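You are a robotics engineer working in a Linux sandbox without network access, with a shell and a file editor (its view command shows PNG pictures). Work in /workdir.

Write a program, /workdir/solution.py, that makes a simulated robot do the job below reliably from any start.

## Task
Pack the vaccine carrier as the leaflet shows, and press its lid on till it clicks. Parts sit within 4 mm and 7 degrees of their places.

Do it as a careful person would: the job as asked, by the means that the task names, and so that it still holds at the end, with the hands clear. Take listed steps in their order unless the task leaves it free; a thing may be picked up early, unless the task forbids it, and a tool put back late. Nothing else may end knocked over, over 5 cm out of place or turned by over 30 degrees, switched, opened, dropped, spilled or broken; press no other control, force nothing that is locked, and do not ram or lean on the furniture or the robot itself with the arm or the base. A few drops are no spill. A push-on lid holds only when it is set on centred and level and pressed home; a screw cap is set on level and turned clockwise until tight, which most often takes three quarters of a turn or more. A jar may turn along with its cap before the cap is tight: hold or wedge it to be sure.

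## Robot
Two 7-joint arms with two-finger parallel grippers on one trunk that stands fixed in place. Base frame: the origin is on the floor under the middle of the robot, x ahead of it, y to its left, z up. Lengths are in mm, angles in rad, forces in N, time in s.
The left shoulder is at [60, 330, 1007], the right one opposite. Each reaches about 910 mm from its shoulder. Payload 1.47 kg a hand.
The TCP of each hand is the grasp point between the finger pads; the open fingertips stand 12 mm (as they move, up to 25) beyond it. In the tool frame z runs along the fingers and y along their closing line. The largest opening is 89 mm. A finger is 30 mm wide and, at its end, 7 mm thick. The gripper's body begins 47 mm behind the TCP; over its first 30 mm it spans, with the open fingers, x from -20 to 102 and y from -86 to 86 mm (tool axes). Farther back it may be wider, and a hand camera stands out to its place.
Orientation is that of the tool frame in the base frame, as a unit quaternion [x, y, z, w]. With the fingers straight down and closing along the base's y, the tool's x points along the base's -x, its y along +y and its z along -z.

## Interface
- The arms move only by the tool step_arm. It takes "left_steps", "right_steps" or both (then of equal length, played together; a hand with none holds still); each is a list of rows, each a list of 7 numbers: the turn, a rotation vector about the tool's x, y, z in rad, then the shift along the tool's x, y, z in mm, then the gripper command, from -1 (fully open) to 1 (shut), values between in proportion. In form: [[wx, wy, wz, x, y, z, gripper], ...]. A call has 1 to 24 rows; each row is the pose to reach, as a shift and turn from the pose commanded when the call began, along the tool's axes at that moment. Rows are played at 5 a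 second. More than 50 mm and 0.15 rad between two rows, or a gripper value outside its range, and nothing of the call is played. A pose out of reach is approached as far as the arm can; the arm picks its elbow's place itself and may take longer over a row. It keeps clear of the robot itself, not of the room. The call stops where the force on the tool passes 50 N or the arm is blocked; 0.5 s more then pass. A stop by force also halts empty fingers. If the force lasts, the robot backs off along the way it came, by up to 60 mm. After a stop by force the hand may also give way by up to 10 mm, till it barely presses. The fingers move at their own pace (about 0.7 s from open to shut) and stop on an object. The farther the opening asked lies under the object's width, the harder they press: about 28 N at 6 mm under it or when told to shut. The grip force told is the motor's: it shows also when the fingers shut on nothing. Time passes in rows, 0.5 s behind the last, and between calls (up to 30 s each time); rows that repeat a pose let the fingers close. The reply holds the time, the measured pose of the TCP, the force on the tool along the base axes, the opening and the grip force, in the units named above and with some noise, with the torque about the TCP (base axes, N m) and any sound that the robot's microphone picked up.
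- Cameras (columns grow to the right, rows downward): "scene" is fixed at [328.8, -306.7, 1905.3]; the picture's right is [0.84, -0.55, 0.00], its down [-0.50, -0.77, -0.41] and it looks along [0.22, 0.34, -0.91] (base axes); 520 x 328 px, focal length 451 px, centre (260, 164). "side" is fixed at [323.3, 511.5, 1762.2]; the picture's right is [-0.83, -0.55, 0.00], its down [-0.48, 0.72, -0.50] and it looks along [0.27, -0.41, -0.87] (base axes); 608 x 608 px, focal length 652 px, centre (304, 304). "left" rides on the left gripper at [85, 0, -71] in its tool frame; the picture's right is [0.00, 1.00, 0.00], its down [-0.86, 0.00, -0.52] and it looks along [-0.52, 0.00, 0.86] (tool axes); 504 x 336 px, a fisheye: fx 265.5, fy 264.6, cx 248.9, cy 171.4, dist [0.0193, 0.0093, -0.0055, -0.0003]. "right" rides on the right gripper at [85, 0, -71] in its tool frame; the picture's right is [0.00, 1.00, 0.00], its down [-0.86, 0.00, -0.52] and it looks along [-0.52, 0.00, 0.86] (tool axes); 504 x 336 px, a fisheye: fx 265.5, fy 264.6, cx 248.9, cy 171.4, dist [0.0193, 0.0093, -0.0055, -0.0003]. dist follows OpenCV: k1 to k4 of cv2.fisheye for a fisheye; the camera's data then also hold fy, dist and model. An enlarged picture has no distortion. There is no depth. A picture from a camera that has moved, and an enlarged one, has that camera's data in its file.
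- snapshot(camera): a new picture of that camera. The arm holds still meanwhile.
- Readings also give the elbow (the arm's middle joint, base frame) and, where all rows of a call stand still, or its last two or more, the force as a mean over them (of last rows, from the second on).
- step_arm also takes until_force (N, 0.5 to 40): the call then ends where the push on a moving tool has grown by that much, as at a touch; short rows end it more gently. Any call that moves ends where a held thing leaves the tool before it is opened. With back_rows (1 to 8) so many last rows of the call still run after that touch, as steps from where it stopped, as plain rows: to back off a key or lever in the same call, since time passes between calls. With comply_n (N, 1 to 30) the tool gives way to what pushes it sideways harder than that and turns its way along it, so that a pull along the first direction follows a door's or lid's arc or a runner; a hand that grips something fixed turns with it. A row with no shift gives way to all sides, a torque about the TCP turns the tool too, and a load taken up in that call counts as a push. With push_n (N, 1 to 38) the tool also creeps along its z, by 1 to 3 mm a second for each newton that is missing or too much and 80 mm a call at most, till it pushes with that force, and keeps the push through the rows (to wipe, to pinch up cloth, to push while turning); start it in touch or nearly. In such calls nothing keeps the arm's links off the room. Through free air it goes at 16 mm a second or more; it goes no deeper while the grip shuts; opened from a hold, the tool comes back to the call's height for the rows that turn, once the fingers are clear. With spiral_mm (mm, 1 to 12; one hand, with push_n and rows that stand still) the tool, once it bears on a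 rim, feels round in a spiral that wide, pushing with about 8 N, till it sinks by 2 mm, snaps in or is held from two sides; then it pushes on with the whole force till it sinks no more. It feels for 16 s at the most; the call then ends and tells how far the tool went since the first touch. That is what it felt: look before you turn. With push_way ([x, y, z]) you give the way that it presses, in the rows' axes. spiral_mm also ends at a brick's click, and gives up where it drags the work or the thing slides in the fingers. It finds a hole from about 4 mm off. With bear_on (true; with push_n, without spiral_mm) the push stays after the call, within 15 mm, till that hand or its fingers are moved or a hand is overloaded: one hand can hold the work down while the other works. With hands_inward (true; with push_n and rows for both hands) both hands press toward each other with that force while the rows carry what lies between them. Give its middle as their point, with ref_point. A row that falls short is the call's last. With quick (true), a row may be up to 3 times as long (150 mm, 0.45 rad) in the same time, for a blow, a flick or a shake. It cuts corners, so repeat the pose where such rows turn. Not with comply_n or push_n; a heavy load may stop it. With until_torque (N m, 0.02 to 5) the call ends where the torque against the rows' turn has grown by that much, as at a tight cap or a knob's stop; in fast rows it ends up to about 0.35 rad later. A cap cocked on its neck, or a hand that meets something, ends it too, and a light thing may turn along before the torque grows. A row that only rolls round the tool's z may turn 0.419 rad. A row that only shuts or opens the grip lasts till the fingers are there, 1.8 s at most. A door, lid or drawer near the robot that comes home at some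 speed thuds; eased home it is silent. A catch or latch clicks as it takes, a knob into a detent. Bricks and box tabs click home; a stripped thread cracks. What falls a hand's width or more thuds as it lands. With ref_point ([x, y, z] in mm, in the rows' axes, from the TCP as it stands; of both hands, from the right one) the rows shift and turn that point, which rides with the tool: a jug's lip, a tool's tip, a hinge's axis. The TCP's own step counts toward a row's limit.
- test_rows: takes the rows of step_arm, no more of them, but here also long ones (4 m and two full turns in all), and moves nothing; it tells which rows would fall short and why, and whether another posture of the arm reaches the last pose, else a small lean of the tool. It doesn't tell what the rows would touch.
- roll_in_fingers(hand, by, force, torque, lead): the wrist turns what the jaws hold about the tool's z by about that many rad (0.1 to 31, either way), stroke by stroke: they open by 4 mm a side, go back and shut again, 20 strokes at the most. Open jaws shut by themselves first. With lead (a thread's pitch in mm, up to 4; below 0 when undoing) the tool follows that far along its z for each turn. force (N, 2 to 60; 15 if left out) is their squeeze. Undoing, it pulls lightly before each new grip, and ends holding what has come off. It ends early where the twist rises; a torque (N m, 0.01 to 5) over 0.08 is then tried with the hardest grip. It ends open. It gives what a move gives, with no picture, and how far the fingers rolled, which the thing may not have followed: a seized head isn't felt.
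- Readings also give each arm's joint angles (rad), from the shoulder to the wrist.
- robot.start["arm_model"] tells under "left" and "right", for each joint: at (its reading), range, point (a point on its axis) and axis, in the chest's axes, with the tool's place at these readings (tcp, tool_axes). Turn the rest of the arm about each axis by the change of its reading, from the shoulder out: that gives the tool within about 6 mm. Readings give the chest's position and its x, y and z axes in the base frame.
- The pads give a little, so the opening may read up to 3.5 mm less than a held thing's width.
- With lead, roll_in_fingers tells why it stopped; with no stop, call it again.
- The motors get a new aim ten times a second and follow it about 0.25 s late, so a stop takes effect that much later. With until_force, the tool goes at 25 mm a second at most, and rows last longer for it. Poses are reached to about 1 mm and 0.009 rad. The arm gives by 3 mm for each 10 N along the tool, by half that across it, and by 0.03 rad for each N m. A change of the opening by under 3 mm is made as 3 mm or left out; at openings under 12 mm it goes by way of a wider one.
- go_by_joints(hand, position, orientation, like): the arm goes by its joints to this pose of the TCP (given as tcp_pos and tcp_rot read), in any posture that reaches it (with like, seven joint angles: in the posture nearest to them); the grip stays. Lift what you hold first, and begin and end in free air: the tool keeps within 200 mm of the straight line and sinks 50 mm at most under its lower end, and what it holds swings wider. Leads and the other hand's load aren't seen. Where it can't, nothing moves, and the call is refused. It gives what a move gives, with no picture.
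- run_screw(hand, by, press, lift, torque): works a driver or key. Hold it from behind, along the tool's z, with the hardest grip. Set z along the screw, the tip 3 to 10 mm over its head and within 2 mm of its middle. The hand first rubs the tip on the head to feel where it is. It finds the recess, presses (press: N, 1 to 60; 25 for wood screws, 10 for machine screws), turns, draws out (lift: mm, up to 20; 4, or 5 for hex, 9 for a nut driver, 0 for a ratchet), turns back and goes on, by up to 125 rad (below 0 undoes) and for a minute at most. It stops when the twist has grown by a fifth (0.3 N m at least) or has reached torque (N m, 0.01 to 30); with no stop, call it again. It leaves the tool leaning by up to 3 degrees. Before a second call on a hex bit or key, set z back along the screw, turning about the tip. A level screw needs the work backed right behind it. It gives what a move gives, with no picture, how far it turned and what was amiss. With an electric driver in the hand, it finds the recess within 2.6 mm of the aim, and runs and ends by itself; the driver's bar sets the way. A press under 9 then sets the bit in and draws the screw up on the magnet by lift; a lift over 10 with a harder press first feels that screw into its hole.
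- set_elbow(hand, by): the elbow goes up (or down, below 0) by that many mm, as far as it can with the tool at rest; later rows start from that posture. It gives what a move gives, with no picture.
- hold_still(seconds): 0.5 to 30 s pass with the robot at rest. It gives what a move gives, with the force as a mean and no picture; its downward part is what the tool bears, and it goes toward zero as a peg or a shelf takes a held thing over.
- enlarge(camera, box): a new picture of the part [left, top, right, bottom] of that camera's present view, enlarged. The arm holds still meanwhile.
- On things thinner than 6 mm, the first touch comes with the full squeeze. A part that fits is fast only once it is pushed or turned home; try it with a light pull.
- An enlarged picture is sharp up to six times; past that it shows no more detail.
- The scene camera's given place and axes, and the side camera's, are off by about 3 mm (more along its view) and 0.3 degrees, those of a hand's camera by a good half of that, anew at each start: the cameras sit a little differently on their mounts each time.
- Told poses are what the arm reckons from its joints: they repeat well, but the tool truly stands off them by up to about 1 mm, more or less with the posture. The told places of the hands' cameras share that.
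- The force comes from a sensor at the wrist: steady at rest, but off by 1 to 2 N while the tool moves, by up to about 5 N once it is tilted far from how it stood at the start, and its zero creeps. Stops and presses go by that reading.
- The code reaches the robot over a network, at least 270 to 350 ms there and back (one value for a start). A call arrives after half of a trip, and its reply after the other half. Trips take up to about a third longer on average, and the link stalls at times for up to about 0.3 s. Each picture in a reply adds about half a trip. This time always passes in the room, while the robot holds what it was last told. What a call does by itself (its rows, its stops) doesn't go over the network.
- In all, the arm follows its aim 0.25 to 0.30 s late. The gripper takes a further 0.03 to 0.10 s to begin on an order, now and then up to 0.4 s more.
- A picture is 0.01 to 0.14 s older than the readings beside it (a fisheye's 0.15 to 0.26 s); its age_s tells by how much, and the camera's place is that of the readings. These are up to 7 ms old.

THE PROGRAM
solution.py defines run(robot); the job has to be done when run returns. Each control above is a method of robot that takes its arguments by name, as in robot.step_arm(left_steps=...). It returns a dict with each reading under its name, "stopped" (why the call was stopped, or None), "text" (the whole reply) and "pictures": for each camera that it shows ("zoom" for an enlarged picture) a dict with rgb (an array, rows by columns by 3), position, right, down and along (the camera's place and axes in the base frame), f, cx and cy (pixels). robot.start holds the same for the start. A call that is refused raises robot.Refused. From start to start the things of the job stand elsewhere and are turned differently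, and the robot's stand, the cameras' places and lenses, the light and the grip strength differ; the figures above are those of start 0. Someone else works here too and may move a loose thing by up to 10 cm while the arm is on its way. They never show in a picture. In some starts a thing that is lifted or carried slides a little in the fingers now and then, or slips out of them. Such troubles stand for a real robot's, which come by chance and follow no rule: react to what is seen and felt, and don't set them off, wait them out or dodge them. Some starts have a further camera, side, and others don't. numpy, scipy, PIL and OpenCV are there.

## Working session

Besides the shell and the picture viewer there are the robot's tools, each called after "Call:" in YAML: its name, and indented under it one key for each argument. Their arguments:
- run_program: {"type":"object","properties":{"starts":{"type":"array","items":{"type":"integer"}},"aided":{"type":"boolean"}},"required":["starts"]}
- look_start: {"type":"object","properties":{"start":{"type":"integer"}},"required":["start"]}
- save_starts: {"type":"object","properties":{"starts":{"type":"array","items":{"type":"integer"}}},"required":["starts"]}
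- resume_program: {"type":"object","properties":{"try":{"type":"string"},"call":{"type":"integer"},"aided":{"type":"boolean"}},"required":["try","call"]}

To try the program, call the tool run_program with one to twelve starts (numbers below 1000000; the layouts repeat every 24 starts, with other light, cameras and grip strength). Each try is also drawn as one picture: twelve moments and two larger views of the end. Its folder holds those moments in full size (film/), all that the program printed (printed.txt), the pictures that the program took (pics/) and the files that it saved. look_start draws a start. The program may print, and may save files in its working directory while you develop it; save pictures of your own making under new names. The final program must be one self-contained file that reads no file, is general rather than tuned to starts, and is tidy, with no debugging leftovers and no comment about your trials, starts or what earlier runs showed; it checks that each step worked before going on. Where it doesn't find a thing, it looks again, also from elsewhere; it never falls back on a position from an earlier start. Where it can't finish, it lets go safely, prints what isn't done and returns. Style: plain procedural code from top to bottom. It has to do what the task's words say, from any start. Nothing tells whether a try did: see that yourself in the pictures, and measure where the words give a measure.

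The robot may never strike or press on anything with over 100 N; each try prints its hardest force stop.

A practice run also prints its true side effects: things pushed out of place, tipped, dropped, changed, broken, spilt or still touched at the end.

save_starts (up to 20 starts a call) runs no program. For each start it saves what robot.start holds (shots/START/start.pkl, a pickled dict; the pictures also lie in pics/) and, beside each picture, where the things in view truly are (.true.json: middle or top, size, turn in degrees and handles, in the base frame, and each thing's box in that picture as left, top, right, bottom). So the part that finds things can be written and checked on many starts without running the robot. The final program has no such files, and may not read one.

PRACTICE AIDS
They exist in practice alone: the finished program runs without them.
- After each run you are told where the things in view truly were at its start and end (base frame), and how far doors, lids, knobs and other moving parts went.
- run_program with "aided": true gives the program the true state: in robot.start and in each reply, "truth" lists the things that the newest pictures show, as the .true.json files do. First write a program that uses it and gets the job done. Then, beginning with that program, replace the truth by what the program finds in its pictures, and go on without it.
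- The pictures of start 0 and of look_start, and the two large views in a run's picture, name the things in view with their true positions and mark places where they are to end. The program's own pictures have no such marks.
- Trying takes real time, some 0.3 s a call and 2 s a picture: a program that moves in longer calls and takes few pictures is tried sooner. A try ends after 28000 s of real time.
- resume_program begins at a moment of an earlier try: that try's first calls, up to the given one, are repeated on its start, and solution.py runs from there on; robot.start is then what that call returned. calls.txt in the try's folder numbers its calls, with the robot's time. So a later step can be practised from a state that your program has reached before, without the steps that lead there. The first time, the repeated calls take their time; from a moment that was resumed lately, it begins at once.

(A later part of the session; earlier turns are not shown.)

```bash
cd /workdir && wc -l dev/main.py && sed -n 1,420p dev/main.py
```

```text
836 dev/main.py
"""Packs the vaccine carrier as the leaflet shows and presses its lid on.

Things are found with the hand cameras: a colour search gives a rough place, and the
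outline of a simple model is then fitted to the picture. Poses are 4 x 4 matrices in the
base frame (mm); a thing's origin is the middle of its underside.
"""
from collections import namedtuple

import cv2
import numpy as np
from scipy.ndimage import gaussian_filter1d, maximum_filter
from scipy.spatial.transform import Rotation

rad = np.radians
inv = np.linalg.inv

# ------------------------------------------------------------------ robot and table

SHOULDER = {'left': np.array([60.0, 330.0, 1007.0]), 'right': np.array([60.0, -330.0, 1007.0])}
ARM_LENGTH, WRIST_OFFSET, HAND_LENGTH = 648.7, 76.0, 247.0
CAMERA_IN_TOOL = np.array([85.0, 0.0, -71.0])
CAMERA_LEAN = rad(31)       # with the tool leaning this far its camera looks straight down
FINGERTIP = 25.0            # beyond the TCP, with the jaws nearly shut
OPEN = 88.8
TABLE = 740.0
TRAY = 4.5                  # the floors of the tray and the rack, above the table
TRAVEL = 975.0              # height of the empty hand on its way
WORK_X = 590.0              # with the carrier this near, all of its slots are in reach
LIFT = 30.0                 # a thing is lifted this far before the grip on it is checked
CLEAR = 136.0               # above the carrier's foot, a carried thing clears all that is in it
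TRIES = 6

# ------------------------------------------------------------------ the things

# Mix of red, green and blue that falls on leaving a paint, and the least fall that counts.
PAINT = {
    'blue': ((-1, 0, 1), 18),
    'white': ((1, 0, -1), 25),
    'pale': ((-1, 0.7, 0.3), 7),
    'orange': ((1, -0.5, -0.5), 18),
    'purple': ((0, -1, 1), 10),
    'yellow': ((0, 1, -1), 14),
    'dark': ((-0.33, -0.34, -0.33), 14),
    'light': ((0.33, 0.34, 0.33), 3),
}

# A rounded block: half length and width, corner radius, heights, edge radius, where its
# copies stand, and the height below which its outline is hidden.
Solid = namedtuple('Solid', 'paint a b corner bottom top edge centres hidden', defaults=[[(0, 0)], -np.inf])
VIALS = [(x, y) for x in (-27.2, 0, 27.2) for y in (-27.2, 0, 27.2) if x or y]
SOLIDS = {
    'carrier': [Solid('blue', 93.9, 93.9, 11.7, 0, 105.4, 11.7), Solid('white', 80.65, 80.65, 0.5, 99, 108, 0)],
    'pack': [Solid('pale', 46.6, 10.85, 4.1, 0.8, 105.1, 4.1), Solid('blue', 6.9, 6.9, 6.9, 105.6, 105.8, 0)],
    'holder': [Solid('orange', 39, 39, 0.5, 2.5, 20.8, 0), Solid('purple', 6.05, 6.05, 6.05, 36.5, 37.6, 0, VIALS)],
    'logger': [Solid('yellow', 9.1, 9.1, 9.1, 0, 55, 2.5), Solid('dark', 5.8, 5.8, 5.8, 54.3, 54.4, 0)],
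    'foam': [Solid('dark', 45, 45, 0.5, 0, 10, 0)],
    'knob': [Solid('light', 10.3, 10.3, 2, 23, 23.5, 0)],
    'lid': [Solid('blue', 94.7, 94.7, 12.5, 0, 41.7, 7), Solid('white', 45.4, 11.2, 5.7, 40.3, 63.9, 5.7)],
    'fingers': [Solid('dark', 14.7, 3.85, 0, -24, 10.8, 0, [(0, 48.25), (0, -48.25)], -20)],
}
SYMMETRY = {'carrier': 4, 'pack': 2, 'holder': 4, 'logger': 24, 'foam': 4, 'lid': 2}

# Width in the jaws, height of the top, how far below it the fingertips go, ways to take it.
Hold = namedtuple('Hold', 'width top depth ways')
HOLD = {
    'carrier': Hold(22, 108, 24, 2),
    'pack': Hold(22, 104, 42, 2),
    'holder': Hold(28.4, 60, 19, 8),
    'logger': Hold(18.7, 55, 34, 24),
    'foam': Hold(22, 24, 12.5, 2),
    'lid': Hold(22, 64, 21, 2),
}
NEAR_WALL = -83.0

# Heights above a part's seat: where it enters, what stops the fingertips, where it may be let go.
Seat = namedtuple('Seat', 'entry ledge release')
SEAT = {
    'pack': Seat(88, 88, 36),
    'holder': Seat(80, 0, 6),
    'logger': Seat(38, 38, 25),
    'foam': Seat(24, 0, 10),
    'lid': Seat(24, 0, 6),
}
SLOT_OFFSET, FLOOR, TUBE_FLOOR, WELL_TOP = 59.2, 20.0, 22.0, 100.0

# How far a fit may stray from its guess: shifts in mm, then turns in rad.
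STANDING = (20, 20, 6, 1e-4, 1e-4, 0.2)
SLIDING = (20, 20, 0.03, 1e-4, 1e-4, 0.2)
LEANING = (20, 20, 6, 0.01, 0.01, 0.2)
HELD = (3, 3, 6, 0.012, 0.012, 0.1)
MOUNTED = (5, 5, 5, 1e-4, 1e-4, 1e-4)
CELL = 2.0

now = {}


# ------------------------------------------------------------------ poses

def wrap(angle, period=2 * np.pi):
    return (angle + period / 2) % period - period / 2


def about_z(angle):
    return Rotation.from_euler('z', angle).as_matrix()


def frame(position, axes=np.eye(3)):
    pose = np.eye(4)
    pose[:3, :3], pose[:3, 3] = axes, position
    return pose


def raised(pose, by):
    return frame([0, 0, by]) @ pose


def nearby(pose, by):
    return [pose @ frame([x, y, 0]) for x, y in ((0, 0), (by, 0), (-by, 0), (0, by), (0, -by))]


def yaw(pose):
    return np.arctan2(pose[1, 0], pose[0, 0])


def upright(pose):
    return frame(pose[:3, 3], about_z(yaw(pose)))


def apart(a, b):
    """Distance between two poses as seen from above."""
    return np.linalg.norm(a[:2, 3] - b[:2, 3])


def tool_axes(side, lean):
    """Fingers down with the camera toward `side`, the tips then swung that way by `lean`."""
    return about_z(side) @ Rotation.from_euler('y', -lean).as_matrix() @ np.diag([1.0, -1.0, -1.0])


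def heading(tool):
    return np.arctan2(tool[0, 1], -tool[1, 1])


def tip_height(tool):
    return tool[2, 3] + FINGERTIP * tool[2, 2] - 15 * abs(tool[2, 0])


# ------------------------------------------------------------------ pictures

def camera_axes(picture):
    return np.array([picture['right'], picture['down'], picture['along']])


def project(picture, points):
    x, y, z = np.moveaxis((points - picture['position']) @ camera_axes(picture).T, -1, 0)
    if picture.get('model') == 'fisheye':
        radius = np.hypot(x, y) + 1e-9
        angle = np.arctan2(radius, z)
        scale = angle * np.polyval([*picture['dist'][::-1], 1], angle ** 2) / radius
    else:
        scale = 1 / np.maximum(z, 1)
    return picture['cx'] + picture['f'] * x * scale, picture['cy'] + picture.get('fy', picture['f']) * y * scale


def sample(picture, image, points):
    """The image's values where the points show; nan outside it."""
    u, v = project(picture, points)
    return cv2.remap(image, np.float32(u - 0.5), np.float32(v - 0.5), cv2.INTER_LINEAR, borderValue=(np.nan,) * 4)


def section(solid, grow):
    angles = rad(np.add.outer([0, 90, 180, 270], np.linspace(0, 90, 7))).ravel()
    signs = np.repeat([(1, 1), (-1, 1), (-1, -1), (1, -1)], 7, axis=0)
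    corners = signs * (solid.a - solid.corner, solid.b - solid.corner)
    return corners + max(solid.corner + grow, 0) * np.c_[np.cos(angles), np.sin(angles)]


def surfaces(solid, pose):
    """Points on each copy of the solid, for a thing at that pose."""
    rings = []
    for angle in rad([0, 22.5, 45, 67.5, 90]):
        ring = section(solid, solid.edge * (np.cos(angle) - 1))
        rise = solid.edge * (1 - np.sin(angle))
        rings += [np.c_[ring, np.full(len(ring), z)] for z in (solid.bottom + rise, solid.top - rise)]
    return [(np.vstack(rings) + (*centre, 0)) @ pose[:3, :3].T + pose[:3, 3] for centre in solid.centres]


def silhouette(picture, points):
    """Evenly spaced points on a convex body's outline, with their outward normals."""
    local = (points - picture['position']) @ camera_axes(picture).T
    flat = np.float32(local[:, :2] / np.maximum(local[:, 2:], 1))
    hull = points[cv2.convexHull(flat, returnPoints=False)[:, 0]]
    rays = hull - picture['position']
    rays /= np.linalg.norm(rays, axis=1, keepdims=True)
    normals = np.cross(np.roll(rays, -1, axis=0), rays)
    arcs = np.linalg.norm(normals, axis=1) + 1e-12
    ends = np.cumsum(arcs)
    marks = np.arange(0, ends[-1], 0.008)
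    k = np.searchsorted(ends, marks)
    share = ((ends[k] - marks) / arcs[k])[:, None]
    return hull[k] * share + np.roll(hull, -1, axis=0)[k] * (1 - share), normals[k] / arcs[k, None]


def edges(picture, solids, pose, reach):
    """Outline points in view, their normals, how far out the real edge lies (or nan), mm per pixel."""
    image = np.float32(picture['rgb'])
    found = []
    for solid in solids:
        mix, least = PAINT[solid.paint]
        points, normals = map(np.vstack, zip(*(silhouette(picture, body) for body in surfaces(solid, pose))))
        pixel = np.linalg.norm(points - picture['position'], axis=1) / picture['f']
        count = int(reach / np.median(pixel)) + 5
        steps = np.arange(-count, count + 1)
        profile = sample(picture, image, points[:, None] + np.outer(pixel, steps)[..., None] * normals[:, None]) @ mix
        fall = np.nan_to_num(-5 * gaussian_filter1d(profile, 1.3, order=1, axis=1, truncate=3))
        peak = (fall > least) & (fall >= np.roll(fall, 1, axis=1)) & (fall > np.roll(fall, -1, axis=1))
        peak[:, :2] = peak[:, -2:] = False
        k = np.argmax(peak * np.sqrt(np.abs(fall)) / (1 + (2 * steps / count) ** 2), axis=1)
        rows = np.arange(len(k))
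        before, at, after = fall[rows, k - 1], fall[rows, k], fall[rows, k + 1]
        offset = (steps[k] + 0.5 * (after - before) / np.maximum(2 * at - before - after, 1e-6)) * pixel
        offset[~peak[rows, k]] = np.nan
        seen = np.isfinite(profile[:, count]) & ((points - pose[:3, 3]) @ pose[:3, 2] > solid.hidden)
        found.append((points[seen], normals[seen], offset[seen], pixel[seen]))
    return [np.concatenate(column) for column in zip(*found)]


def fit(picture, solids, guess, spread):
    """The pose near the guess whose outline matches the picture, and the share of it that does."""
    pose, moved = guess, np.zeros(6)
    prior = np.diag(1 / np.square(spread))
    pivot = np.array([0, 0, solids[0].top])
    for reach in (9, 6, 4, 2.5, 1.5, 1.5):
        points, normals, offset, pixel = edges(picture, solids, pose, reach)
        hit = np.isfinite(offset)
        if hit.sum() < 10:
            return guess, 0.0
        normals, offset = normals[hit] @ pose[:3, :3], offset[hit]
        rates = np.c_[normals, np.cross((points[hit] - pose[:3, 3]) @ pose[:3, :3] - pivot, normals)]
        step = np.zeros(6)
        for scale in reach * np.array([1, 0.6, 0.4, 0.3, 0.25]):
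            weighted = rates.T * 0.5 / (1 + ((offset - rates @ step) / scale) ** 2) ** 2
            step = np.linalg.solve(weighted @ rates + prior, weighted @ offset - prior @ moved)
        moved += step
        pose = pose @ frame(pivot + step[:3], Rotation.from_rotvec(step[3:]).as_matrix()) @ frame(-pivot)
    return pose, np.sum(np.abs(offset - rates @ step) < 0.3 + 0.8 * pixel[hit]) / len(hit)


def best_fit(picture, solids, guesses, spread):
    return max((fit(picture, solids, guess, spread) for guess in guesses), key=lambda result: result[1])


def match(picture, solids, guesses, spread, least):
    """The best fit from any of the guesses, or None if too little of its outline shows."""
    pose, share = best_fit(picture, solids, guesses, spread)
    return pose if share >= least else None


def ramp(value, zero, one):
    return np.clip((value - zero) / (one - zero), 0, 1)


def paints(picture):
    """How much each pixel looks like each paint, taking the grey surroundings as the reference."""
    image = np.float32(picture['rgb'])
    grey = (np.ptp(image, axis=2) < 0.15 * image.max(axis=2)) & (image.min(axis=2) > 50)
    if grey.sum() > 500:
        image *= 100 / np.median(image[grey], axis=0)
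    r, g, b = np.moveaxis(image, 2, 0)
    blue = ramp((b - r) / (b + r + 10), 0.18, 0.34) * ramp(b - g, 5, 15)
    orange = ramp((r - g) / (r + g + 10), 0.15, 0.28)
    return {
        'blue': blue,
        'white': 1 - blue,
        'pale': ramp(g - r, 2, 13) * ramp(b - g, -12, -2) * (1 - blue),
        'orange': orange,
        'purple': ramp(b - g, 4, 16) * ramp(r - g, -4, 4),
        'yellow': ramp((g - b) / (g + b + 10), 0.18, 0.35) * ramp(r - g, -5, 5) * (1 - orange),
        'dark': np.log(100 / np.clip(image.max(axis=2), 25, 160)),
    }


def stencil(solid, turn, grow, size):
    mask = np.zeros((2 * size + 1, 2 * size + 1), np.uint8)
    for centre in solid.centres:
        points = (section(solid, grow) + centre) @ about_z(turn)[:2, :2].T
        cv2.fillPoly(mask, [np.int32(np.round((points / CELL + size) * 16))], 1, shift=4)
    return np.float32(mask)


def search(picture, kind, floor):
    """The upright things of this kind that stand at about that height, the clearest first."""
    solids, colours = SOLIDS[kind], paints(picture)
    x, y = np.meshgrid(np.arange(380, 960, CELL), picture['position'][1] + np.arange(-500, 500, CELL))
    tops = [np.nan_to_num(sample(picture, colours[s.paint], np.dstack([x, y, np.full_like(x, floor + s.top)])))
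            for s in solids]
    size = int(1.42 * solids[0].a / CELL) + 5
    turns = [0.0] if kind == 'logger' else np.arange(0, 2 * np.pi / SYMMETRY[kind], rad(6))
    scores = np.ones((len(turns), *x.shape), np.float32)
    for score, turn in zip(scores, turns):
        faces = [stencil(solid, turn, -1.5, size) for solid in solids]
        for n, (solid, top) in enumerate(zip(solids, tops)):
            inside = faces[n] * (1 - sum(faces[n + 1:]))
            around = stencil(solid, turn, 7, size) - stencil(solid, turn, 1, size)
            contrast = cv2.filter2D(top, -1, inside / inside.sum() - around / around.sum())
            score *= np.clip(contrast, 0, 1) ** (1 / len(solids))
    best = scores.max(axis=0) * (x > 460) * (x < 880)
    peaks = sorted(map(tuple, np.argwhere((best == maximum_filter(best, 15)) & (best > 0.3))), key=lambda p: -best[p])
    found = []
    for p in peaks[:10]:
        guess = frame([x[p], y[p], floor], about_z(turns[scores[:, p[0], p[1]].argmax()]))
        pose, share = best_fit(picture, solids, nearby(guess, 7), SLIDING if kind == 'foam' else STANDING)
        if share > 0.45 and share * best[p] > 0.24 and abs(pose[2, 3] - floor) < 15:
            found.append((share * best[p], pose))
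    poses = [pose for _, pose in sorted(found, key=lambda entry: -entry[0])]
    return [pose for n, pose in enumerate(poses) if all(apart(pose, other) > 20 for other in poses[:n])]


# ------------------------------------------------------------------ moving the arms

def call(control, **arguments):
    reply = getattr(now['robot'], control)(**arguments)
    if 'left_tcp_pos' in reply:
        now['reading'] = reply
    if reply.get('heard'):
        now['heard'] += ' ' + str(reply['heard'])
    return reply


def tcp(hand, reading=None):
    reading = reading or now['reading']
    return frame(reading[hand + '_tcp_pos'], Rotation.from_quat(reading[hand + '_tcp_rot']).as_matrix())


def wrist(hand, tool):
    return tool[:3, 3] - HAND_LENGTH * tool[:3, 2] - SHOULDER[hand]


def bearing(hand, tool):
    x, y, _ = wrist(hand, tool)
    return np.arctan2(y, x)


def roll(hand, tool):
    """The camera's side, counted from the arm's direction; the last joint can't pass half a turn."""
    return wrap(heading(tool) - bearing(hand, tool))


def slack(hand, tool):
    """How much farther the arm could stretch with the tool at this pose."""
    arm = wrist(hand, tool)
    along = arm @ tool[:3, 2]
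    return ARM_LENGTH - np.hypot(along, np.sqrt(arm @ arm - along ** 2) - WRIST_OFFSET)


def within_reach(hand, tool, margin):
    tool = tool.copy()
    for _ in range(40):
        short = margin - slack(hand, tool)
        if short < 0.1:
            break
        tool[:3, 3] -= short * about_z(bearing(hand, tool))[:, 0]
    return tool


def move(hand, goal, step=35.0, **guards):
    """Goes straight to the goal, `step` mm a row. Returns why it stopped short, or None."""
    start, goal = tcp(hand), within_reach(hand, goal, 2)
    first, last = (bearing(hand, tool) + roll(hand, tool) for tool in (start, goal))
    level = about_z(-first) @ start[:3, :3]
    swing = Rotation.from_matrix(level.T @ about_z(-last) @ goal[:3, :3]).as_rotvec()
    shift = goal[:3, 3] - start[:3, 3]
    count = int(max(np.linalg.norm(shift) / step, (abs(last - first) + np.linalg.norm(swing)) / 0.125)) + 1
    path = []
    for t in np.arange(1, count + 1) / count:
        axes = about_z(first + t * (last - first)) @ level @ Rotation.from_rotvec(t * swing).as_matrix()
        path.append(within_reach(hand, frame(start[:3, 3] + t * shift, axes), 2))
    for n in range(0, count, 24):
        steps = [inv(tcp(hand)) @ pose for pose in path[n:n + 24]]
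        rows = [[*Rotation.from_matrix(s[:3, :3]).as_rotvec(), *s[:3, 3], now['jaws'][hand]] for s in steps]
        stopped = call('step_arm', **{hand + '_steps': np.array(rows).tolist()}, **guards)['stopped']
        if stopped:
            return stopped
    return None


def stay(hand, rows, **guards):
    return call('step_arm', **{hand + '_steps': [[0, 0, 0, 0, 0, 0, now['jaws'][hand]]] * rows}, **guards)


def aim_jaws(hand, width):
    """Sets the opening that the jaws take with the next move."""
    now['jaws'][hand] = float(np.clip(1 - 2 * width / OPEN, -1, 1))


def set_jaws(hand, width):
    aim_jaws(hand, width)
    stay(hand, 2)


def holds(hand, kind):
    squash = 14 if kind == 'foam' else 4
    return now['jaws'][hand] == 1 and -squash < now['reading'][hand + '_width'] - HOLD[kind].width < 4


def rise(hand):
    """Draws the empty hand straight up to its travelling height."""
    for height, step in ((min(tcp(hand)[2, 3] + 50, TRAVEL), 15), (TRAVEL, 35)):
        if tcp(hand)[2, 3] < height - 3:
            move(hand, raised(tcp(hand), height - tcp(hand)[2, 3]), step)


def rest_pose(hand):
    return frame([520, np.sign(SHOULDER[hand][1]) * 450, 1020], tool_axes(0, rad(15)))


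def park(hand):
    if apart(tcp(hand), rest_pose(hand)) > 20:
        rise(hand)
        move(hand, rest_pose(hand))
```

```bash
cd /workdir && sed -n 420,900p dev/main.py
```

```text
def use(hand):
    park('right' if hand == 'left' else 'left')


def unwind(hand):
    """Brings the arm by its joints to rest, with the camera in front and the wrist unwound."""
    pose = rest_pose(hand)
    turn = np.sign(SHOULDER[hand][1]) * bearing(hand, pose)
    call('go_by_joints', hand=hand, position=pose[:3, 3].tolist(),
         orientation=Rotation.from_matrix(pose[:3, :3]).as_quat().tolist(),
         like=[-float(turn), 0.5, 0, 1.5, 0, 1.0, -float(turn)])


# ------------------------------------------------------------------ looking

def photo(hand, kind=None, pose=None, margin=15):
    """A picture from the hand's camera: all of its view, or enlarged around a thing."""
    if kind is None:
        picture = call('snapshot', camera=hand)['pictures'][hand]
    else:
        start = now['robot'].start
        lens = start['pictures'][hand]
        pose = tcp(hand, start) @ inv(tcp(hand)) @ pose
        u, v = project(lens, np.vstack([body for solid in SOLIDS[kind] for body in surfaces(solid, pose)]))
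        border = margin * lens['f'] / np.linalg.norm(pose[:3, 3] - lens['position']) + 10
        rows, columns = lens['rgb'].shape[:2]
        left, top = np.clip([u.min() - border, v.min() - border], (50, 0), (columns - 140, rows - 90))
        right, bottom = np.clip([u.max() + border, v.max() + border], (left + 90, top + 90), (columns - 50, rows))
        picture = call('enlarge', camera=hand, box=[int(left), int(top), int(right), int(bottom)])['pictures']['zoom']
    return dict(picture, position=picture['position'] + tcp(hand)[:3, :3] @ now['mount'].get(hand, np.zeros(3)))


def find_mount(hand):
    """Notes how far the camera sits from its told place, going by the open fingers in its picture."""
    if hand not in now['mount']:
        fingers = match(photo(hand), SOLIDS['fingers'], [raised(tcp(hand), z) for z in (-4, 0, 4)], MOUNTED, 0.65)
        if fingers is not None:
            now['mount'][hand] = -(inv(tcp(hand)) @ fingers)[:3, 3]


def look_down(hand, x, y, z):
    """Puts the hand's camera there, looking straight down."""
    use(hand)
    rise(hand)
    axes = tool_axes(0, CAMERA_LEAN)
    aim_jaws(hand, OPEN)
    move(hand, within_reach(hand, frame([x, y, z] - axes @ CAMERA_IN_TOOL, axes), 10))
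    find_mount(hand)


def nearer_hand(y):
    return 'left' if y > 0 else 'right'


def behind_carrier(picture, pose):
    """Whether the carrier is in the way from the camera to that pose."""
    sight = np.linspace(pose[:, 3], [*picture['position'], 1], 60) @ inv(now['carrier']).T
    return np.any((np.abs(sight[:, :2]).max(axis=1) < 100) & (sight[:, 2] < HOLD['carrier'].top))


def locate(kind, near_y):
    """All things of this kind on the table, looking from one place after another till some show."""
    for x, y in [(650, near_y)] + sorted([(x, y) for x in (680, 560) for y in (-420, -150, 150, 420)],
                                         key=lambda spot: abs(spot[1] - near_y)):
        hand = nearer_hand(y)
        look_down(hand, x, y, 1130)
        picture = photo(hand)
        found = search(picture, kind, TABLE if kind == 'carrier' else now['carrier'][2, 3] + TRAY)
        found = [pose for pose in found if kind == 'carrier' or not behind_carrier(picture, pose)]
        if found:
            return found
    return []


def note_carrier(carrier):
    """Notes the carrier's pose, with its y axis on the side away from the robot. Returns how far it has moved."""
    carrier = frame(carrier[:3, 3], about_z(wrap(yaw(carrier), np.pi / 2) - np.pi / 2))
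    before, now['carrier'] = now.get('carrier', carrier), carrier
    return max(apart(before, carrier), 70 * abs(yaw(before) - yaw(carrier)))


def find_carrier():
    found = locate('carrier', now['carrier'][1, 3] if 'carrier' in now else -20)
    if found:
        note_carrier(found[0])
        now['viewer'] = None
    return bool(found)


def view_carrier(hand, dx=0, dy=0):
    """A sharp picture of the carrier from straight above, which also renews its place, or None."""
    for _ in range(3):
        x, y, z = now['carrier'][:3, 3]
        look_down(hand, x + dx, y + dy, z + 335)
        picture = photo(hand, 'carrier', now['carrier'], 25)
        carrier = match(picture, SOLIDS['carrier'], [now['carrier']], STANDING, 0.6)
        if carrier is not None and note_carrier(carrier) < 10:
            now['viewer'] = hand
            return picture
        if carrier is None and not find_carrier():
            break
    return None


def carrier_stays(hand):
    """Whether the carrier still stands where it was noted, as seen past the held part."""
    carrier = match(photo(hand), SOLIDS['carrier'], [now['carrier']], SLIDING, 0.3)
    return carrier is not None and apart(carrier, now['carrier']) < 4.5


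def inspect(hand, kind, seat):
    """The pose of the part in or over its seat, or None if there is none."""
    for dx, dy in ((0, 0), (-25, 25), (25, -25)):
        if kind == 'lid':
            look_down(hand, *now['carrier'][:3, 3] + (dx, dy, 380))
        elif (picture := view_carrier(hand, dx, dy)) is None:
            return None
        goal = now['carrier'] @ seat
        if kind in ('logger', 'foam'):
            top = 'knob' if kind == 'foam' else kind
            part = match(photo(hand, top, goal, 30), SOLIDS[top], nearby(goal, 6), SLIDING, 0.55)
        else:
            guesses = [raised(goal, height) for height in np.arange(0, SEAT[kind].entry + 20, 12)]
            part = match(picture if kind == 'pack' else photo(hand, kind, goal, 30), SOLIDS[kind], guesses, LEANING, 0.4)
        if part is not None:
            return part
    return None


def seated(kind, part, seat):
    error = inv(now['carrier'] @ seat) @ part
    if kind == 'lid':
        return 'snap' in now['heard'] and abs(error[2, 3]) < 8
    turned = 0 if kind == 'logger' else abs(wrap(yaw(error), 2 * np.pi / SYMMETRY[kind]))
    return np.linalg.norm(error[:2, 3]) < 3.5 and abs(error[2, 3]) < 5 and turned < rad(6)


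def in_hand(hand, kind, grip):
    """The tool's pose in the frame of the thing it holds, as the camera shows it, or None."""
    if not holds(hand, kind):
        return None
    solids, expected = SOLIDS[kind], tcp(hand) @ inv(grip)
    if kind == 'foam':
        solids = [solids[0]._replace(b=solids[0].b * now['reading'][hand + '_width'] / HOLD[kind].width)]
    slides = np.arange(0, max(HOLD[kind].top - tip_height(grip), 1), 6)
    part = match(photo(hand, kind, expected), solids, [raised(expected, -slide) for slide in slides], HELD, 0.3)
    if part is None or apart(part, expected) > 8 or tip_height(inv(part) @ tcp(hand)) > HOLD[kind].top:
        return None
    return inv(part) @ tcp(hand)


# ------------------------------------------------------------------ handling

def plan(kind, part, goal):
    """The hand, its grip and the turn of the goal that stay best within reach, and the slack left."""
    hold, options = HOLD[kind], []
    for lean in rad(np.arange(0, 1 if kind == 'carrier' else 36, 5)):
        for way in range(hold.ways):
            axes = tool_axes(2 * np.pi * way / hold.ways, lean)
            tips = [0, NEAR_WALL if kind == 'carrier' else 0, hold.top - hold.depth + 15 * np.sin(lean)]
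            grip = frame(tips - FINGERTIP * axes[:, 2], axes)
            over = 20 if goal[2, 3] < TABLE + 12 else now['carrier'][2, 3] + CLEAR - goal[2, 3]
            for hand in SHOULDER:
                def strain(poses):
                    spare = min(slack(hand, pose @ grip) for pose in poses)
                    twist = max(abs(roll(hand, pose @ grip)) for pose in poses)
                    return spare, 0.2 * twist + 100 * (twist > rad(150))
                spare_here, twist_here = strain([part, raised(part, 40)])
                for n in range(1 if kind == 'carrier' else SYMMETRY[kind]):
                    turn = frame(0, about_z(2 * np.pi * n / SYMMETRY[kind]))
                    spare_there, twist_there = strain([goal @ turn, raised(goal @ turn, over)])
                    spare = min(spare_here, spare_there)
                    cost = 4 * lean + 0.5 * max(0, 15 - spare) - spare / 500 + twist_here + twist_there
                    options.append((cost, hand, grip, turn, spare))
    return min(options, key=lambda option: option[0])[1:]


def grasp(hand, kind, part, grip):
    """Closes the fingers on a standing thing, looking again on the way down. Returns its pose, or None."""
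    hold = HOLD[kind]
    use(hand)
    rise(hand)
    aim_jaws(hand, hold.width + 18)
    move(hand, raised(part @ grip, max(TRAVEL - (part @ grip)[2, 3], hold.depth + 30)))
    move(hand, raised(part @ grip, hold.depth + 14), 20, until_force=8)
    spread = {'pack': LEANING, 'carrier': SLIDING, 'foam': SLIDING}.get(kind, STANDING)
    for lowered in (False, True):
        seen = match(photo(hand, kind, part), SOLIDS[kind], nearby(part, 7), spread, 0.35)
        if seen is None or apart(seen, part) > (6 if lowered else 14):
            return None
        part = frame(seen[:3, 3], part[:3, :3]) if kind == 'logger' else upright(seen)
        if not lowered:
            move(hand, raised(part @ grip, hold.depth + 6), 8, until_force=6)
        if np.linalg.norm((part @ grip - tcp(hand))[:3, 3]) > 2.5 and move(hand, part @ grip, 4, until_force=6):
            move(hand, raised(tcp(hand), 1.5))
    if tip_height(inv(part) @ tcp(hand)) > hold.top - 0.45 * hold.depth:
        return None
    set_jaws(hand, 0)
    if not holds(hand, kind):
        set_jaws(hand, hold.width + 18)
        return None
    return part


def let_go(hand, kind):
    set_jaws(hand, HOLD[kind].width + 9)
    rise(hand)


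def carrying_height(kind):
    """So high that the thing still clears the carrier if it slides down in the fingers."""
    return now['carrier'][2, 3] + CLEAR - 8 + HOLD[kind].depth


def lift_clear(hand, kind, grip):
    move(hand, raised(tcp(hand), carrying_height(kind) - (tcp(hand) @ inv(grip))[2, 3]), 15)


def set_down(hand, kind, part, grip):
    """Stands the held thing back where it was taken."""
    goal = part @ grip
    if apart(tcp(hand), goal) > 40:
        lift_clear(hand, kind, grip)
        move(hand, raised(goal, carrying_height(kind) - part[2, 3]), 25)
    if tcp(hand)[2, 3] > goal[2, 3] + LIFT + 15:
        move(hand, raised(goal, LIFT + 10), 20, until_force=6)
    move(hand, raised(goal, -3), 3, until_force=5)
    let_go(hand, kind)


def pick_up(hand, kind, part):
    """Lifts the gripped part, checking the grip on the way. Returns the grip, or None with the hand empty."""
    grip = inv(part) @ tcp(hand)
    for height, step in ((LIFT, 8), (carrying_height(kind) - part[2, 3], 15)):
        move(hand, raised(part @ grip, height), step)
        seen = in_hand(hand, kind, grip)
        if not holds(hand, kind):
            let_go(hand, kind)
            return None
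        if seen is None or tip_height(seen) > HOLD[kind].top - 0.6 * HOLD[kind].depth:
            set_down(hand, kind, part, grip if seen is None else seen)
            return None
        grip = seen
    return grip


def drag(kind, part, goal):
    """Slides a standing thing over the table."""
    hand, grip, turn, _ = plan(kind, part, goal)
    taken = grasp(hand, kind, part, grip)
    if taken is not None:
        shift = goal @ inv(part)
        move(hand, raised(shift @ tcp(hand), 1), 6, until_force=25)
        let_go(hand, kind)
    return taken is not None


def bring_carrier():
    """Pulls the carrier near and square by its front wall, if it doesn't stand so. False if it can't be found."""
    for _ in range(4):
        carrier = now['carrier']
        if carrier[0, 3] < WORK_X + 15 and abs(yaw(carrier) + np.pi / 2) < rad(10):
            break
        drag('carrier', carrier, frame([WORK_X, now['lane'], carrier[2, 3]], about_z(-np.pi / 2)))
        if not find_carrier():
            return False
    return True


def next_pack():
    """The nearest ice pack. If the one behind it is out of reach, the rack is first drawn a little nearer."""
    for _ in range(3):
        packs = sorted(locate('pack', -260), key=lambda pose: pose[0, 3])
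        if len(packs) < 2 or now['rack drawn'] or plan('pack', packs[1], packs[1])[3] > 8:
            break
        toward = packs[0][:3, 1] * -np.sign(packs[0][0, 1])
        for by in range(10, 45, 4):
            pulled = frame(by * toward) @ packs[1]
            if plan('pack', pulled, pulled)[3] > 14:
                break
        now['rack drawn'] = drag('pack', packs[0], frame(by * toward) @ packs[0])
    return packs[0] if packs else None


def push_down(hand, force, rows, **guards):
    stay(hand, rows, push_n=force, push_way=(-tcp(hand)[2, :3]).tolist(), **guards)


def lower_in(hand, kind, goal, lowest):
    """Lowers the held part from over its seat, feeling round for the opening if it catches."""
    entry, _, release = SEAT[kind]
    move(hand, raised(goal, entry + 5), 5, until_force=5)
    if not move(hand, raised(goal, max(entry - 8, lowest)), 2, until_force=5):
        move(hand, raised(goal, lowest), 4 if lowest > 0 else 3, until_force=5)
    if holds(hand, kind) and release < tcp(hand)[2, 3] - goal[2, 3] < entry + 4:
        push_down(hand, 6, 4, spiral_mm=5)
        move(hand, raised(tcp(hand), 1))
        move(hand, raised(tcp(hand), goal[2, 3] + lowest - tcp(hand)[2, 3]), 3, until_force=5)
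    return holds(hand, kind) and tcp(hand)[2, 3] - goal[2, 3] < release


def insert(hand, kind, seat, grip):
    """Carries the held part into its seat. Returns whether it got there, and the grip as last seen."""
    entry, ledge, _ = SEAT[kind]
    target = now['carrier'] @ seat
    for _ in range(2):
        move(hand, raised(target @ grip, carrying_height(kind) - target[2, 3]), 25)
        for low in (False, True):
            if low:
                move(hand, raised(target @ grip, CLEAR - seat[2, 3]), 10)
                move(hand, raised(target @ grip, min(CLEAR - seat[2, 3], entry + 10)), 5, until_force=5)
            seen = None if kind == 'foam' else in_hand(hand, kind, grip)
            grip = grip if seen is None else seen
            if not holds(hand, kind) or (kind != 'lid' and not carrier_stays(hand)):
                return False, grip
        if slack(hand, raised(target @ grip, entry)) < 1:
            break
        if lower_in(hand, kind, target @ grip, max(-4, ledge + 1.5 - tip_height(grip)) if ledge else -4):
            return True, grip
        if not holds(hand, kind):
            break
        lift_clear(hand, kind, grip)
    return False, grip


def press_lid(hand):
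    """Presses the lid down by its handle till it clicks."""
    for _ in range(3):
        if 'snap' in now['heard']:
            break
        push_down(hand, 38, 12)


def transfer(kind, part, seat):
    """One try at taking the part to its seat. Returns the hand if it parted with it over the carrier."""
    hand, grip, turn, _ = plan(kind, part, now['carrier'] @ seat)
    if now['viewer'] != hand and view_carrier(hand) is None:
        return None
    part = grasp(hand, kind, part, grip)
    grip = None if part is None else pick_up(hand, kind, part)
    if grip is None:
        return None
    now['heard'], now['viewer'] = '', None
    arrived, grip = insert(hand, kind, seat @ turn, grip)
    if holds(hand, kind) and not arrived:
        set_down(hand, kind, part, grip)
        return None
    if arrived and kind == 'lid':
        press_lid(hand)
    let_go(hand, kind)
    return hand if apart(tcp(hand), now['carrier']) < 150 else None


def fit_part(kind, seat):
    """Puts one part in its seat (a pose in the carrier's frame). Returns how it sits there, or None."""
    part = None
    for _ in range(TRIES):
        if part is None and kind == 'pack':
            part = next_pack() if bring_carrier() else None
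        elif part is None:
            part = next(iter(locate(kind, now['carrier'][1, 3] + 300)), None)
        if part is None:
            return None
        hand, part = transfer(kind, upright(part), seat), None
        if hand:
            part = inspect(hand, kind, seat)
            if part is not None and seated(kind, part, seat):
                return inv(now['carrier']) @ part
    return None


# ------------------------------------------------------------------ the job

def slot(side):
    return frame(about_z(side) @ [SLOT_OFFSET, 0, FLOOR], about_z(side + np.pi / 2))


def pack_carrier(steps):
    """Works through the steps, striking off each one that is done."""
    for hand in SHOULDER:
        unwind(hand)
        find_mount(hand)
    if not find_carrier():
        return
    now['lane'] = now['carrier'][1, 3]
    while steps:
        _, kind, seat = steps[0]
        if kind == 'logger':
            seat = frame([*now['tube'], FLOOR + TUBE_FLOOR])
        sits = fit_part(kind, seat)
        if sits is None:
            return
        if kind == 'holder':
            now['tube'] = sits[:2, 3]
        steps.pop(0)


def run(robot):
    now.clear()
    now.update({'robot': robot, 'reading': robot.start, 'jaws': {'left': -1.0, 'right': -1.0},
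                'mount': {}, 'heard': '', 'rack drawn': False})
    steps = [
        ('back ice pack', 'pack', slot(np.pi / 2)),
        ('right ice pack', 'pack', slot(0)),
        ('left ice pack', 'pack', slot(np.pi)),
        ('front ice pack', 'pack', slot(-np.pi / 2)),
        ('vial holder', 'holder', frame([0, 0, FLOOR])),
        ('temperature logger', 'logger', None),
        ('foam pad', 'foam', frame([0, 0, WELL_TOP])),
        ('lid', 'lid', frame([0, 0, WELL_TOP])),
    ]
    pack_carrier(steps)
    for hand in SHOULDER:
        park(hand)
    print('Not done: ' + ', '.join(step[0] for step in steps) if steps else 'The carrier is packed and its lid clicked home.')
```

```bash
cd /workdir && cat dev/hook.py && cat dev/e1.py && cat dev/stats.py && cat dev/show.py && cat dev/sum.sh dev/rel.sh dev/mk.sh && ls runs | tail -30 && ls runs/013_start33 | head -20
```

```text
# ================= development logging (not part of the final program) =================
import pickle as _pk, traceback as _tb
_N = dict(carrier='vaccine carrier', pack='ice pack', holder='vial holder', logger='temperature logger', foam='foam pad', knob='foam pad', lid='carrier lid')
_S = dict(n=0, truth=[], depth=0, pics=[], old=[])
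def _log(*a): print(f"[{_S['n']} t={now['reading']['t']:.0f}]" + '  ' * _S['depth'], *a, file=_S['f'], flush=True)
def _true(kind, P):
    kind = 'foam' if kind == 'knob' else kind
    c = [t for t in _S['truth'] if t['name'] == _N.get(kind)]
    if not c: return ''
    mid = (P @ [0, 0, HOLD[kind].top / 2, 1])[:3]
    t = min(c, key=lambda t: np.linalg.norm(np.array(t['centre']) - mid))
    return f"ERR {(mid - t['centre']).round(1).tolist()} yaw {np.degrees(wrap(yaw(P) - rad(t['yaw']), 2 * np.pi / SYMMETRY[kind])):.1f} ttilt {t['tilt']}"
def _fmt(P): return 'None' if P is None else f"{P[:3, 3].round(1).tolist()} yaw {np.degrees(yaw(P)):.1f} tilt {np.degrees(np.arccos(min(1, abs(P[2, 2])))):.1f}"
_call = call
def call(control, **kw):
    r = _call(control, **kw); _S['n'] += 1
    if r.get('truth'):
        _S['truth'] = r['truth']
        cur = [(t['name'], np.array(t['centre']), t['yaw'], t['tilt']) for t in r['truth'] if 'shirt' not in t['name'] and 'yaw' in t]
        for n, c, y, ti in cur:
            same = [np.linalg.norm(c - o[1]) for o in _S['old'] if o[0] == n]
            if same and min(same) > 3.5 and not [h for h in SHOULDER if now['jaws'][h] == 1 and np.linalg.norm(tcp(h)[:3, 3] - c) < 130]: _log('MOVED', n, round(min(same)), 'to', c.tolist(), y, ti)
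        _S['old'] = cur + [o for o in _S['old'] if o[0] not in [c[0] for c in cur]]
    if r.get('stopped'): _log('STOP', r['stopped'][:90], [(r[h + '_tcp_pos'], r[h + '_contact_force']) for h in SHOULDER if h + '_steps' in kw])
    if 'spiral_mm' in kw: _log('SPIRAL', r['text'][:300].replace('\n', ' '))
    if r.get('heard'): _log('HEARD', r['heard'])
    return r
_photo = photo
def photo(*a, **k):
    p = _photo(*a, **k); p['n'] = _S['n']; p['truth'] = _S['truth']; p['tcp'] = tcp(a[0]); p['fits'] = []; _S['pics'].append(p); return p
def match(picture, solids, guesses, spread, least):
    kind = next(k for k, v in SOLIDS.items() if v[0].a == solids[0].a)
    pose, share = max((fit(picture, solids, guess, spread) for guess in guesses), key=lambda result: result[1])
    picture['fits'].append(dict(kind=kind, solids=[tuple(s) for s in solids], guesses=guesses, spread=spread, pose=pose, share=share, who=_tb.extract_stack()[-2].name))
    _log('match', _tb.extract_stack()[-2].name, kind, 'q %.2f' % share, 'FAIL' if share < least else '', _fmt(pose), _true(kind, pose) if kind in _N else '')
    return pose if share >= least else None
_search = search
def search(picture, kind, floor):
    r = _search(picture, kind, floor); picture['fits'].append(dict(kind=kind, floor=floor, who='search'))
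    _log('search', kind, len(r), *[_fmt(P) + ' ' + _true(kind, P) + ';' for P in r]); return r
def _wrap(name, tell):
    f = globals()[name]
    def g(*a, **k):
        _log('>', name, *[x for x in a if isinstance(x, str)]); _S['depth'] += 1
        try: r = f(*a, **k)
        finally: _S['depth'] -= 1
        _log('<', name, tell(r, *a)); return r
    globals()[name] = g
_plan = plan
def plan(kind, part, goal):
    r = _plan(kind, part, goal); _log('plan', kind, r[0], 'lean %.0f slack %.1f' % (np.degrees(np.arcsin(r[1][2, 0])), r[3]), 'head', np.degrees([heading(part @ r[1]), heading(goal @ r[2] @ r[1])]).round().tolist()); return r
_in_hand = in_hand
def in_hand(hand, kind, grip):
    r = _in_hand(hand, kind, grip)
    _log('in_hand', 'None' if r is None else 'change ' + _fmt(inv(grip) @ grip @ grip @ inv(r)) + ' depth %.1f' % (HOLD[kind].top - tip_height(r)), 'w', now['reading'][hand + '_width'], 'gf', now['reading'][hand + '_grip_force']); return r
_wrap('grasp', lambda r, *a: _fmt(r)); _wrap('set_down', lambda r, *a: ''); _wrap('drag', lambda r, *a: r)
_wrap('insert', lambda r, hand, kind, seat, grip: f"{r[0]} rel {_fmt(inv(now['carrier'] @ seat) @ tcp(hand) @ inv(r[1]))}")
_wrap('inspect', lambda r, hand, kind, seat: 'None' if r is None else f"{seated(kind, r, seat)} rel {_fmt(inv(now['carrier'] @ seat) @ r)}")
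_wrap('fit_part', lambda r, *a: 'FAILED' if r is None else 'ok'); _wrap('press_lid', lambda r, *a: now['heard'])
_run = run
def run(robot):
    _S['f'] = open('log.txt', 'w')
    try: _run(robot)
    except Exception: _log('EXCEPTION', _tb.format_exc()); raise
    finally:
        _log('END mounts', {h: m.round(1).tolist() for h, m in now['mount'].items()})
        _pk.dump([{k: v for k, v in p.items() if k != 'paints'} for p in _S['pics']], open('pics.pkl', 'wb'))
import sys,pickle; sys.path.insert(0,'/workdir/dev')
from main import *
N = dict(carrier='vaccine carrier', pack='ice pack', holder='vial holder', logger='temperature logger', foam='foam pad', lid='carrier lid')
def err(pic,kind,P):
    c=[t for t in pic['truth'] if t['name']==N[kind]]
    if not c or P is None: return None
    mid=(P@[0,0,HOLD[kind].top/2,1])[:3]
    t=min(c,key=lambda t:np.linalg.norm(np.array(t['centre'])-mid))
    return np.r_[mid-t['centre'],np.degrees(wrap(yaw(P)-rad(t['yaw']),2*np.pi/SYMMETRY[kind]))].round(1)
def load(run):
    P=pickle.load(open(f'/workdir/runs/{run}/pics.pkl','rb'))
    for p in P: p['paints']=paints(p)
    return P
if __name__=='__main__':
  for run in ('009_start1','009_start3'):
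    print(run)
    for p in load(run):
        for f in p['fits']:
            if f['kind']=='carrier' and 'pose' in f:
                g=f['guesses'][0].copy(); g[2,3]=739.7
                a,qa=fit(p,SOLIDS['carrier'],g,STANDING); b,qb=fit(p,SOLIDS['carrier'],g,(20,20,.03,1e-4,1e-4,.2))
                print(p['n'],f['who'],'camz %.0f'%p['position'][2],'head %.0f'%np.degrees(heading(p['tcp'])),'old',err(p,'carrier',f['pose']),'%.2f'%f['share'],'free',err(p,'carrier',a),'%.2f'%qa,'fixz',err(p,'carrier',b),'%.2f'%qb)
import sys,glob,collections
from e1 import *
S=collections.defaultdict(list)
for d in sorted(sum((glob.glob(f'/workdir/runs/{a}_*') for a in sys.argv[1:]),[])):
    for p in pickle.load(open(d+'/pics.pkl','rb')):
        for f in p['fits']:
            if 'pose' in f and f['kind']!='fingers' and f['share']>0.3:
                k='foam' if f['kind']=='knob' else f['kind']; e=err(p,k,f['pose'])
                if e is not None and abs(e[:3]).max()<15: S[f['who'],f['kind']].append([*(about_z(-heading(p['tcp']))@e[:3]),e[3]*(k!='logger'),f['share']])
for k,v in sorted(S.items()):
    v=np.array(v); print('%-14s %-8s n%3d'%(*k,len(v)),'med',np.median(v[:,:4],0).round(1),'sd',v[:,:4].std(0).round(1),'max',abs(v[:,:3]).max(0).round(1),'q min %.2f med %.2f'%(v[:,4].min(),np.median(v[:,4])))
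import sys,pickle; sys.path.insert(0,'/workdir/dev')
from main import *
from tile import tile
def draw(pic,fits,sc=2,gain=1.0):
    im=cv2.resize(np.clip(pic['rgb'][...,::-1]*gain,0,255).astype(np.uint8),None,fx=sc,fy=sc,interpolation=cv2.INTER_CUBIC)
    pic['paints']=paints(pic)
    for kind,pose in fits:
        p,n,o,px=edges(pic,kind,pose,1.5)[:4]; u,v=project(pic,p)
        for a,b,o in zip(u,v,o):
            c=(0,0,255) if not np.isfinite(o) else (0,255,0) if abs(o)<0.3 else (0,255,255) if o>0 else (255,0,255)
            cv2.circle(im,(int(a*sc*8),int(b*sc*8)),8,c,-1,cv2.LINE_AA,3)
    cv2.putText(im,str(pic['n']),(8,30),0,1,(0,255,255),2)
    return im
if __name__=='__main__':
    P={p['n']:p for p in pickle.load(open(f'/workdir/runs/{sys.argv[1]}/pics.pkl','rb'))}
    ims=[draw(P[int(n)],[([Solid(*s) for s in f.get('solids') or SOLIDS[f['kind']]],f['pose']) for f in P[int(n)]['fits'] if 'pose' in f],gain=1.3) for n in sys.argv[4:]]
    tile(ims,'/workdir/pics/t.png',int(sys.argv[2]),float(sys.argv[3]))
for d in "$@"; do echo "== $d"; grep -E "STOP|SPIRAL|MOVED|HEARD|FAIL|None|False|set_down|EXCEPTION|END|Error" /workdir/runs/$d/log.txt | grep -vE "MOVED (ice pack|temperature logger) (2[0-9]|1[5-9]) to" | sed -E 's/stopped in row ([0-9]+) \((left|right) hand\): the force on the tool changed by as much as was asked; the c?/row \1 touch/; s/ +/ /g' | cut -c1-170; done
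for d in "$@"; do echo -n "$d: "; grep -E "< inspect (True|False)" /workdir/runs/$d/log.txt | sed -E 's/.*rel \[(.*), (.*), (.*)\] yaw (.*) tilt.*/(\1 \2 \3)/' | tr '\n' ' '; echo; done
cd /workdir && cat dev/main.py dev/hook.py > solution.py && python -c "import solution"
009_start1
009_start3
010_start0
010_start1
010_start3
010_start7
011_start1
011_start10
011_start3
012_start0
012_start10
012_start11
012_start2
012_start4
012_start5
012_start6
012_start8
012_start9
013_start24
013_start25
013_start26
013_start27
013_start28
013_start29
013_start30
013_start31
013_start32
013_start33
013_start34
013_start4
calls.txt
film
film.png
log.txt
pics
pics.pkl
printed.txt
solution.py
```

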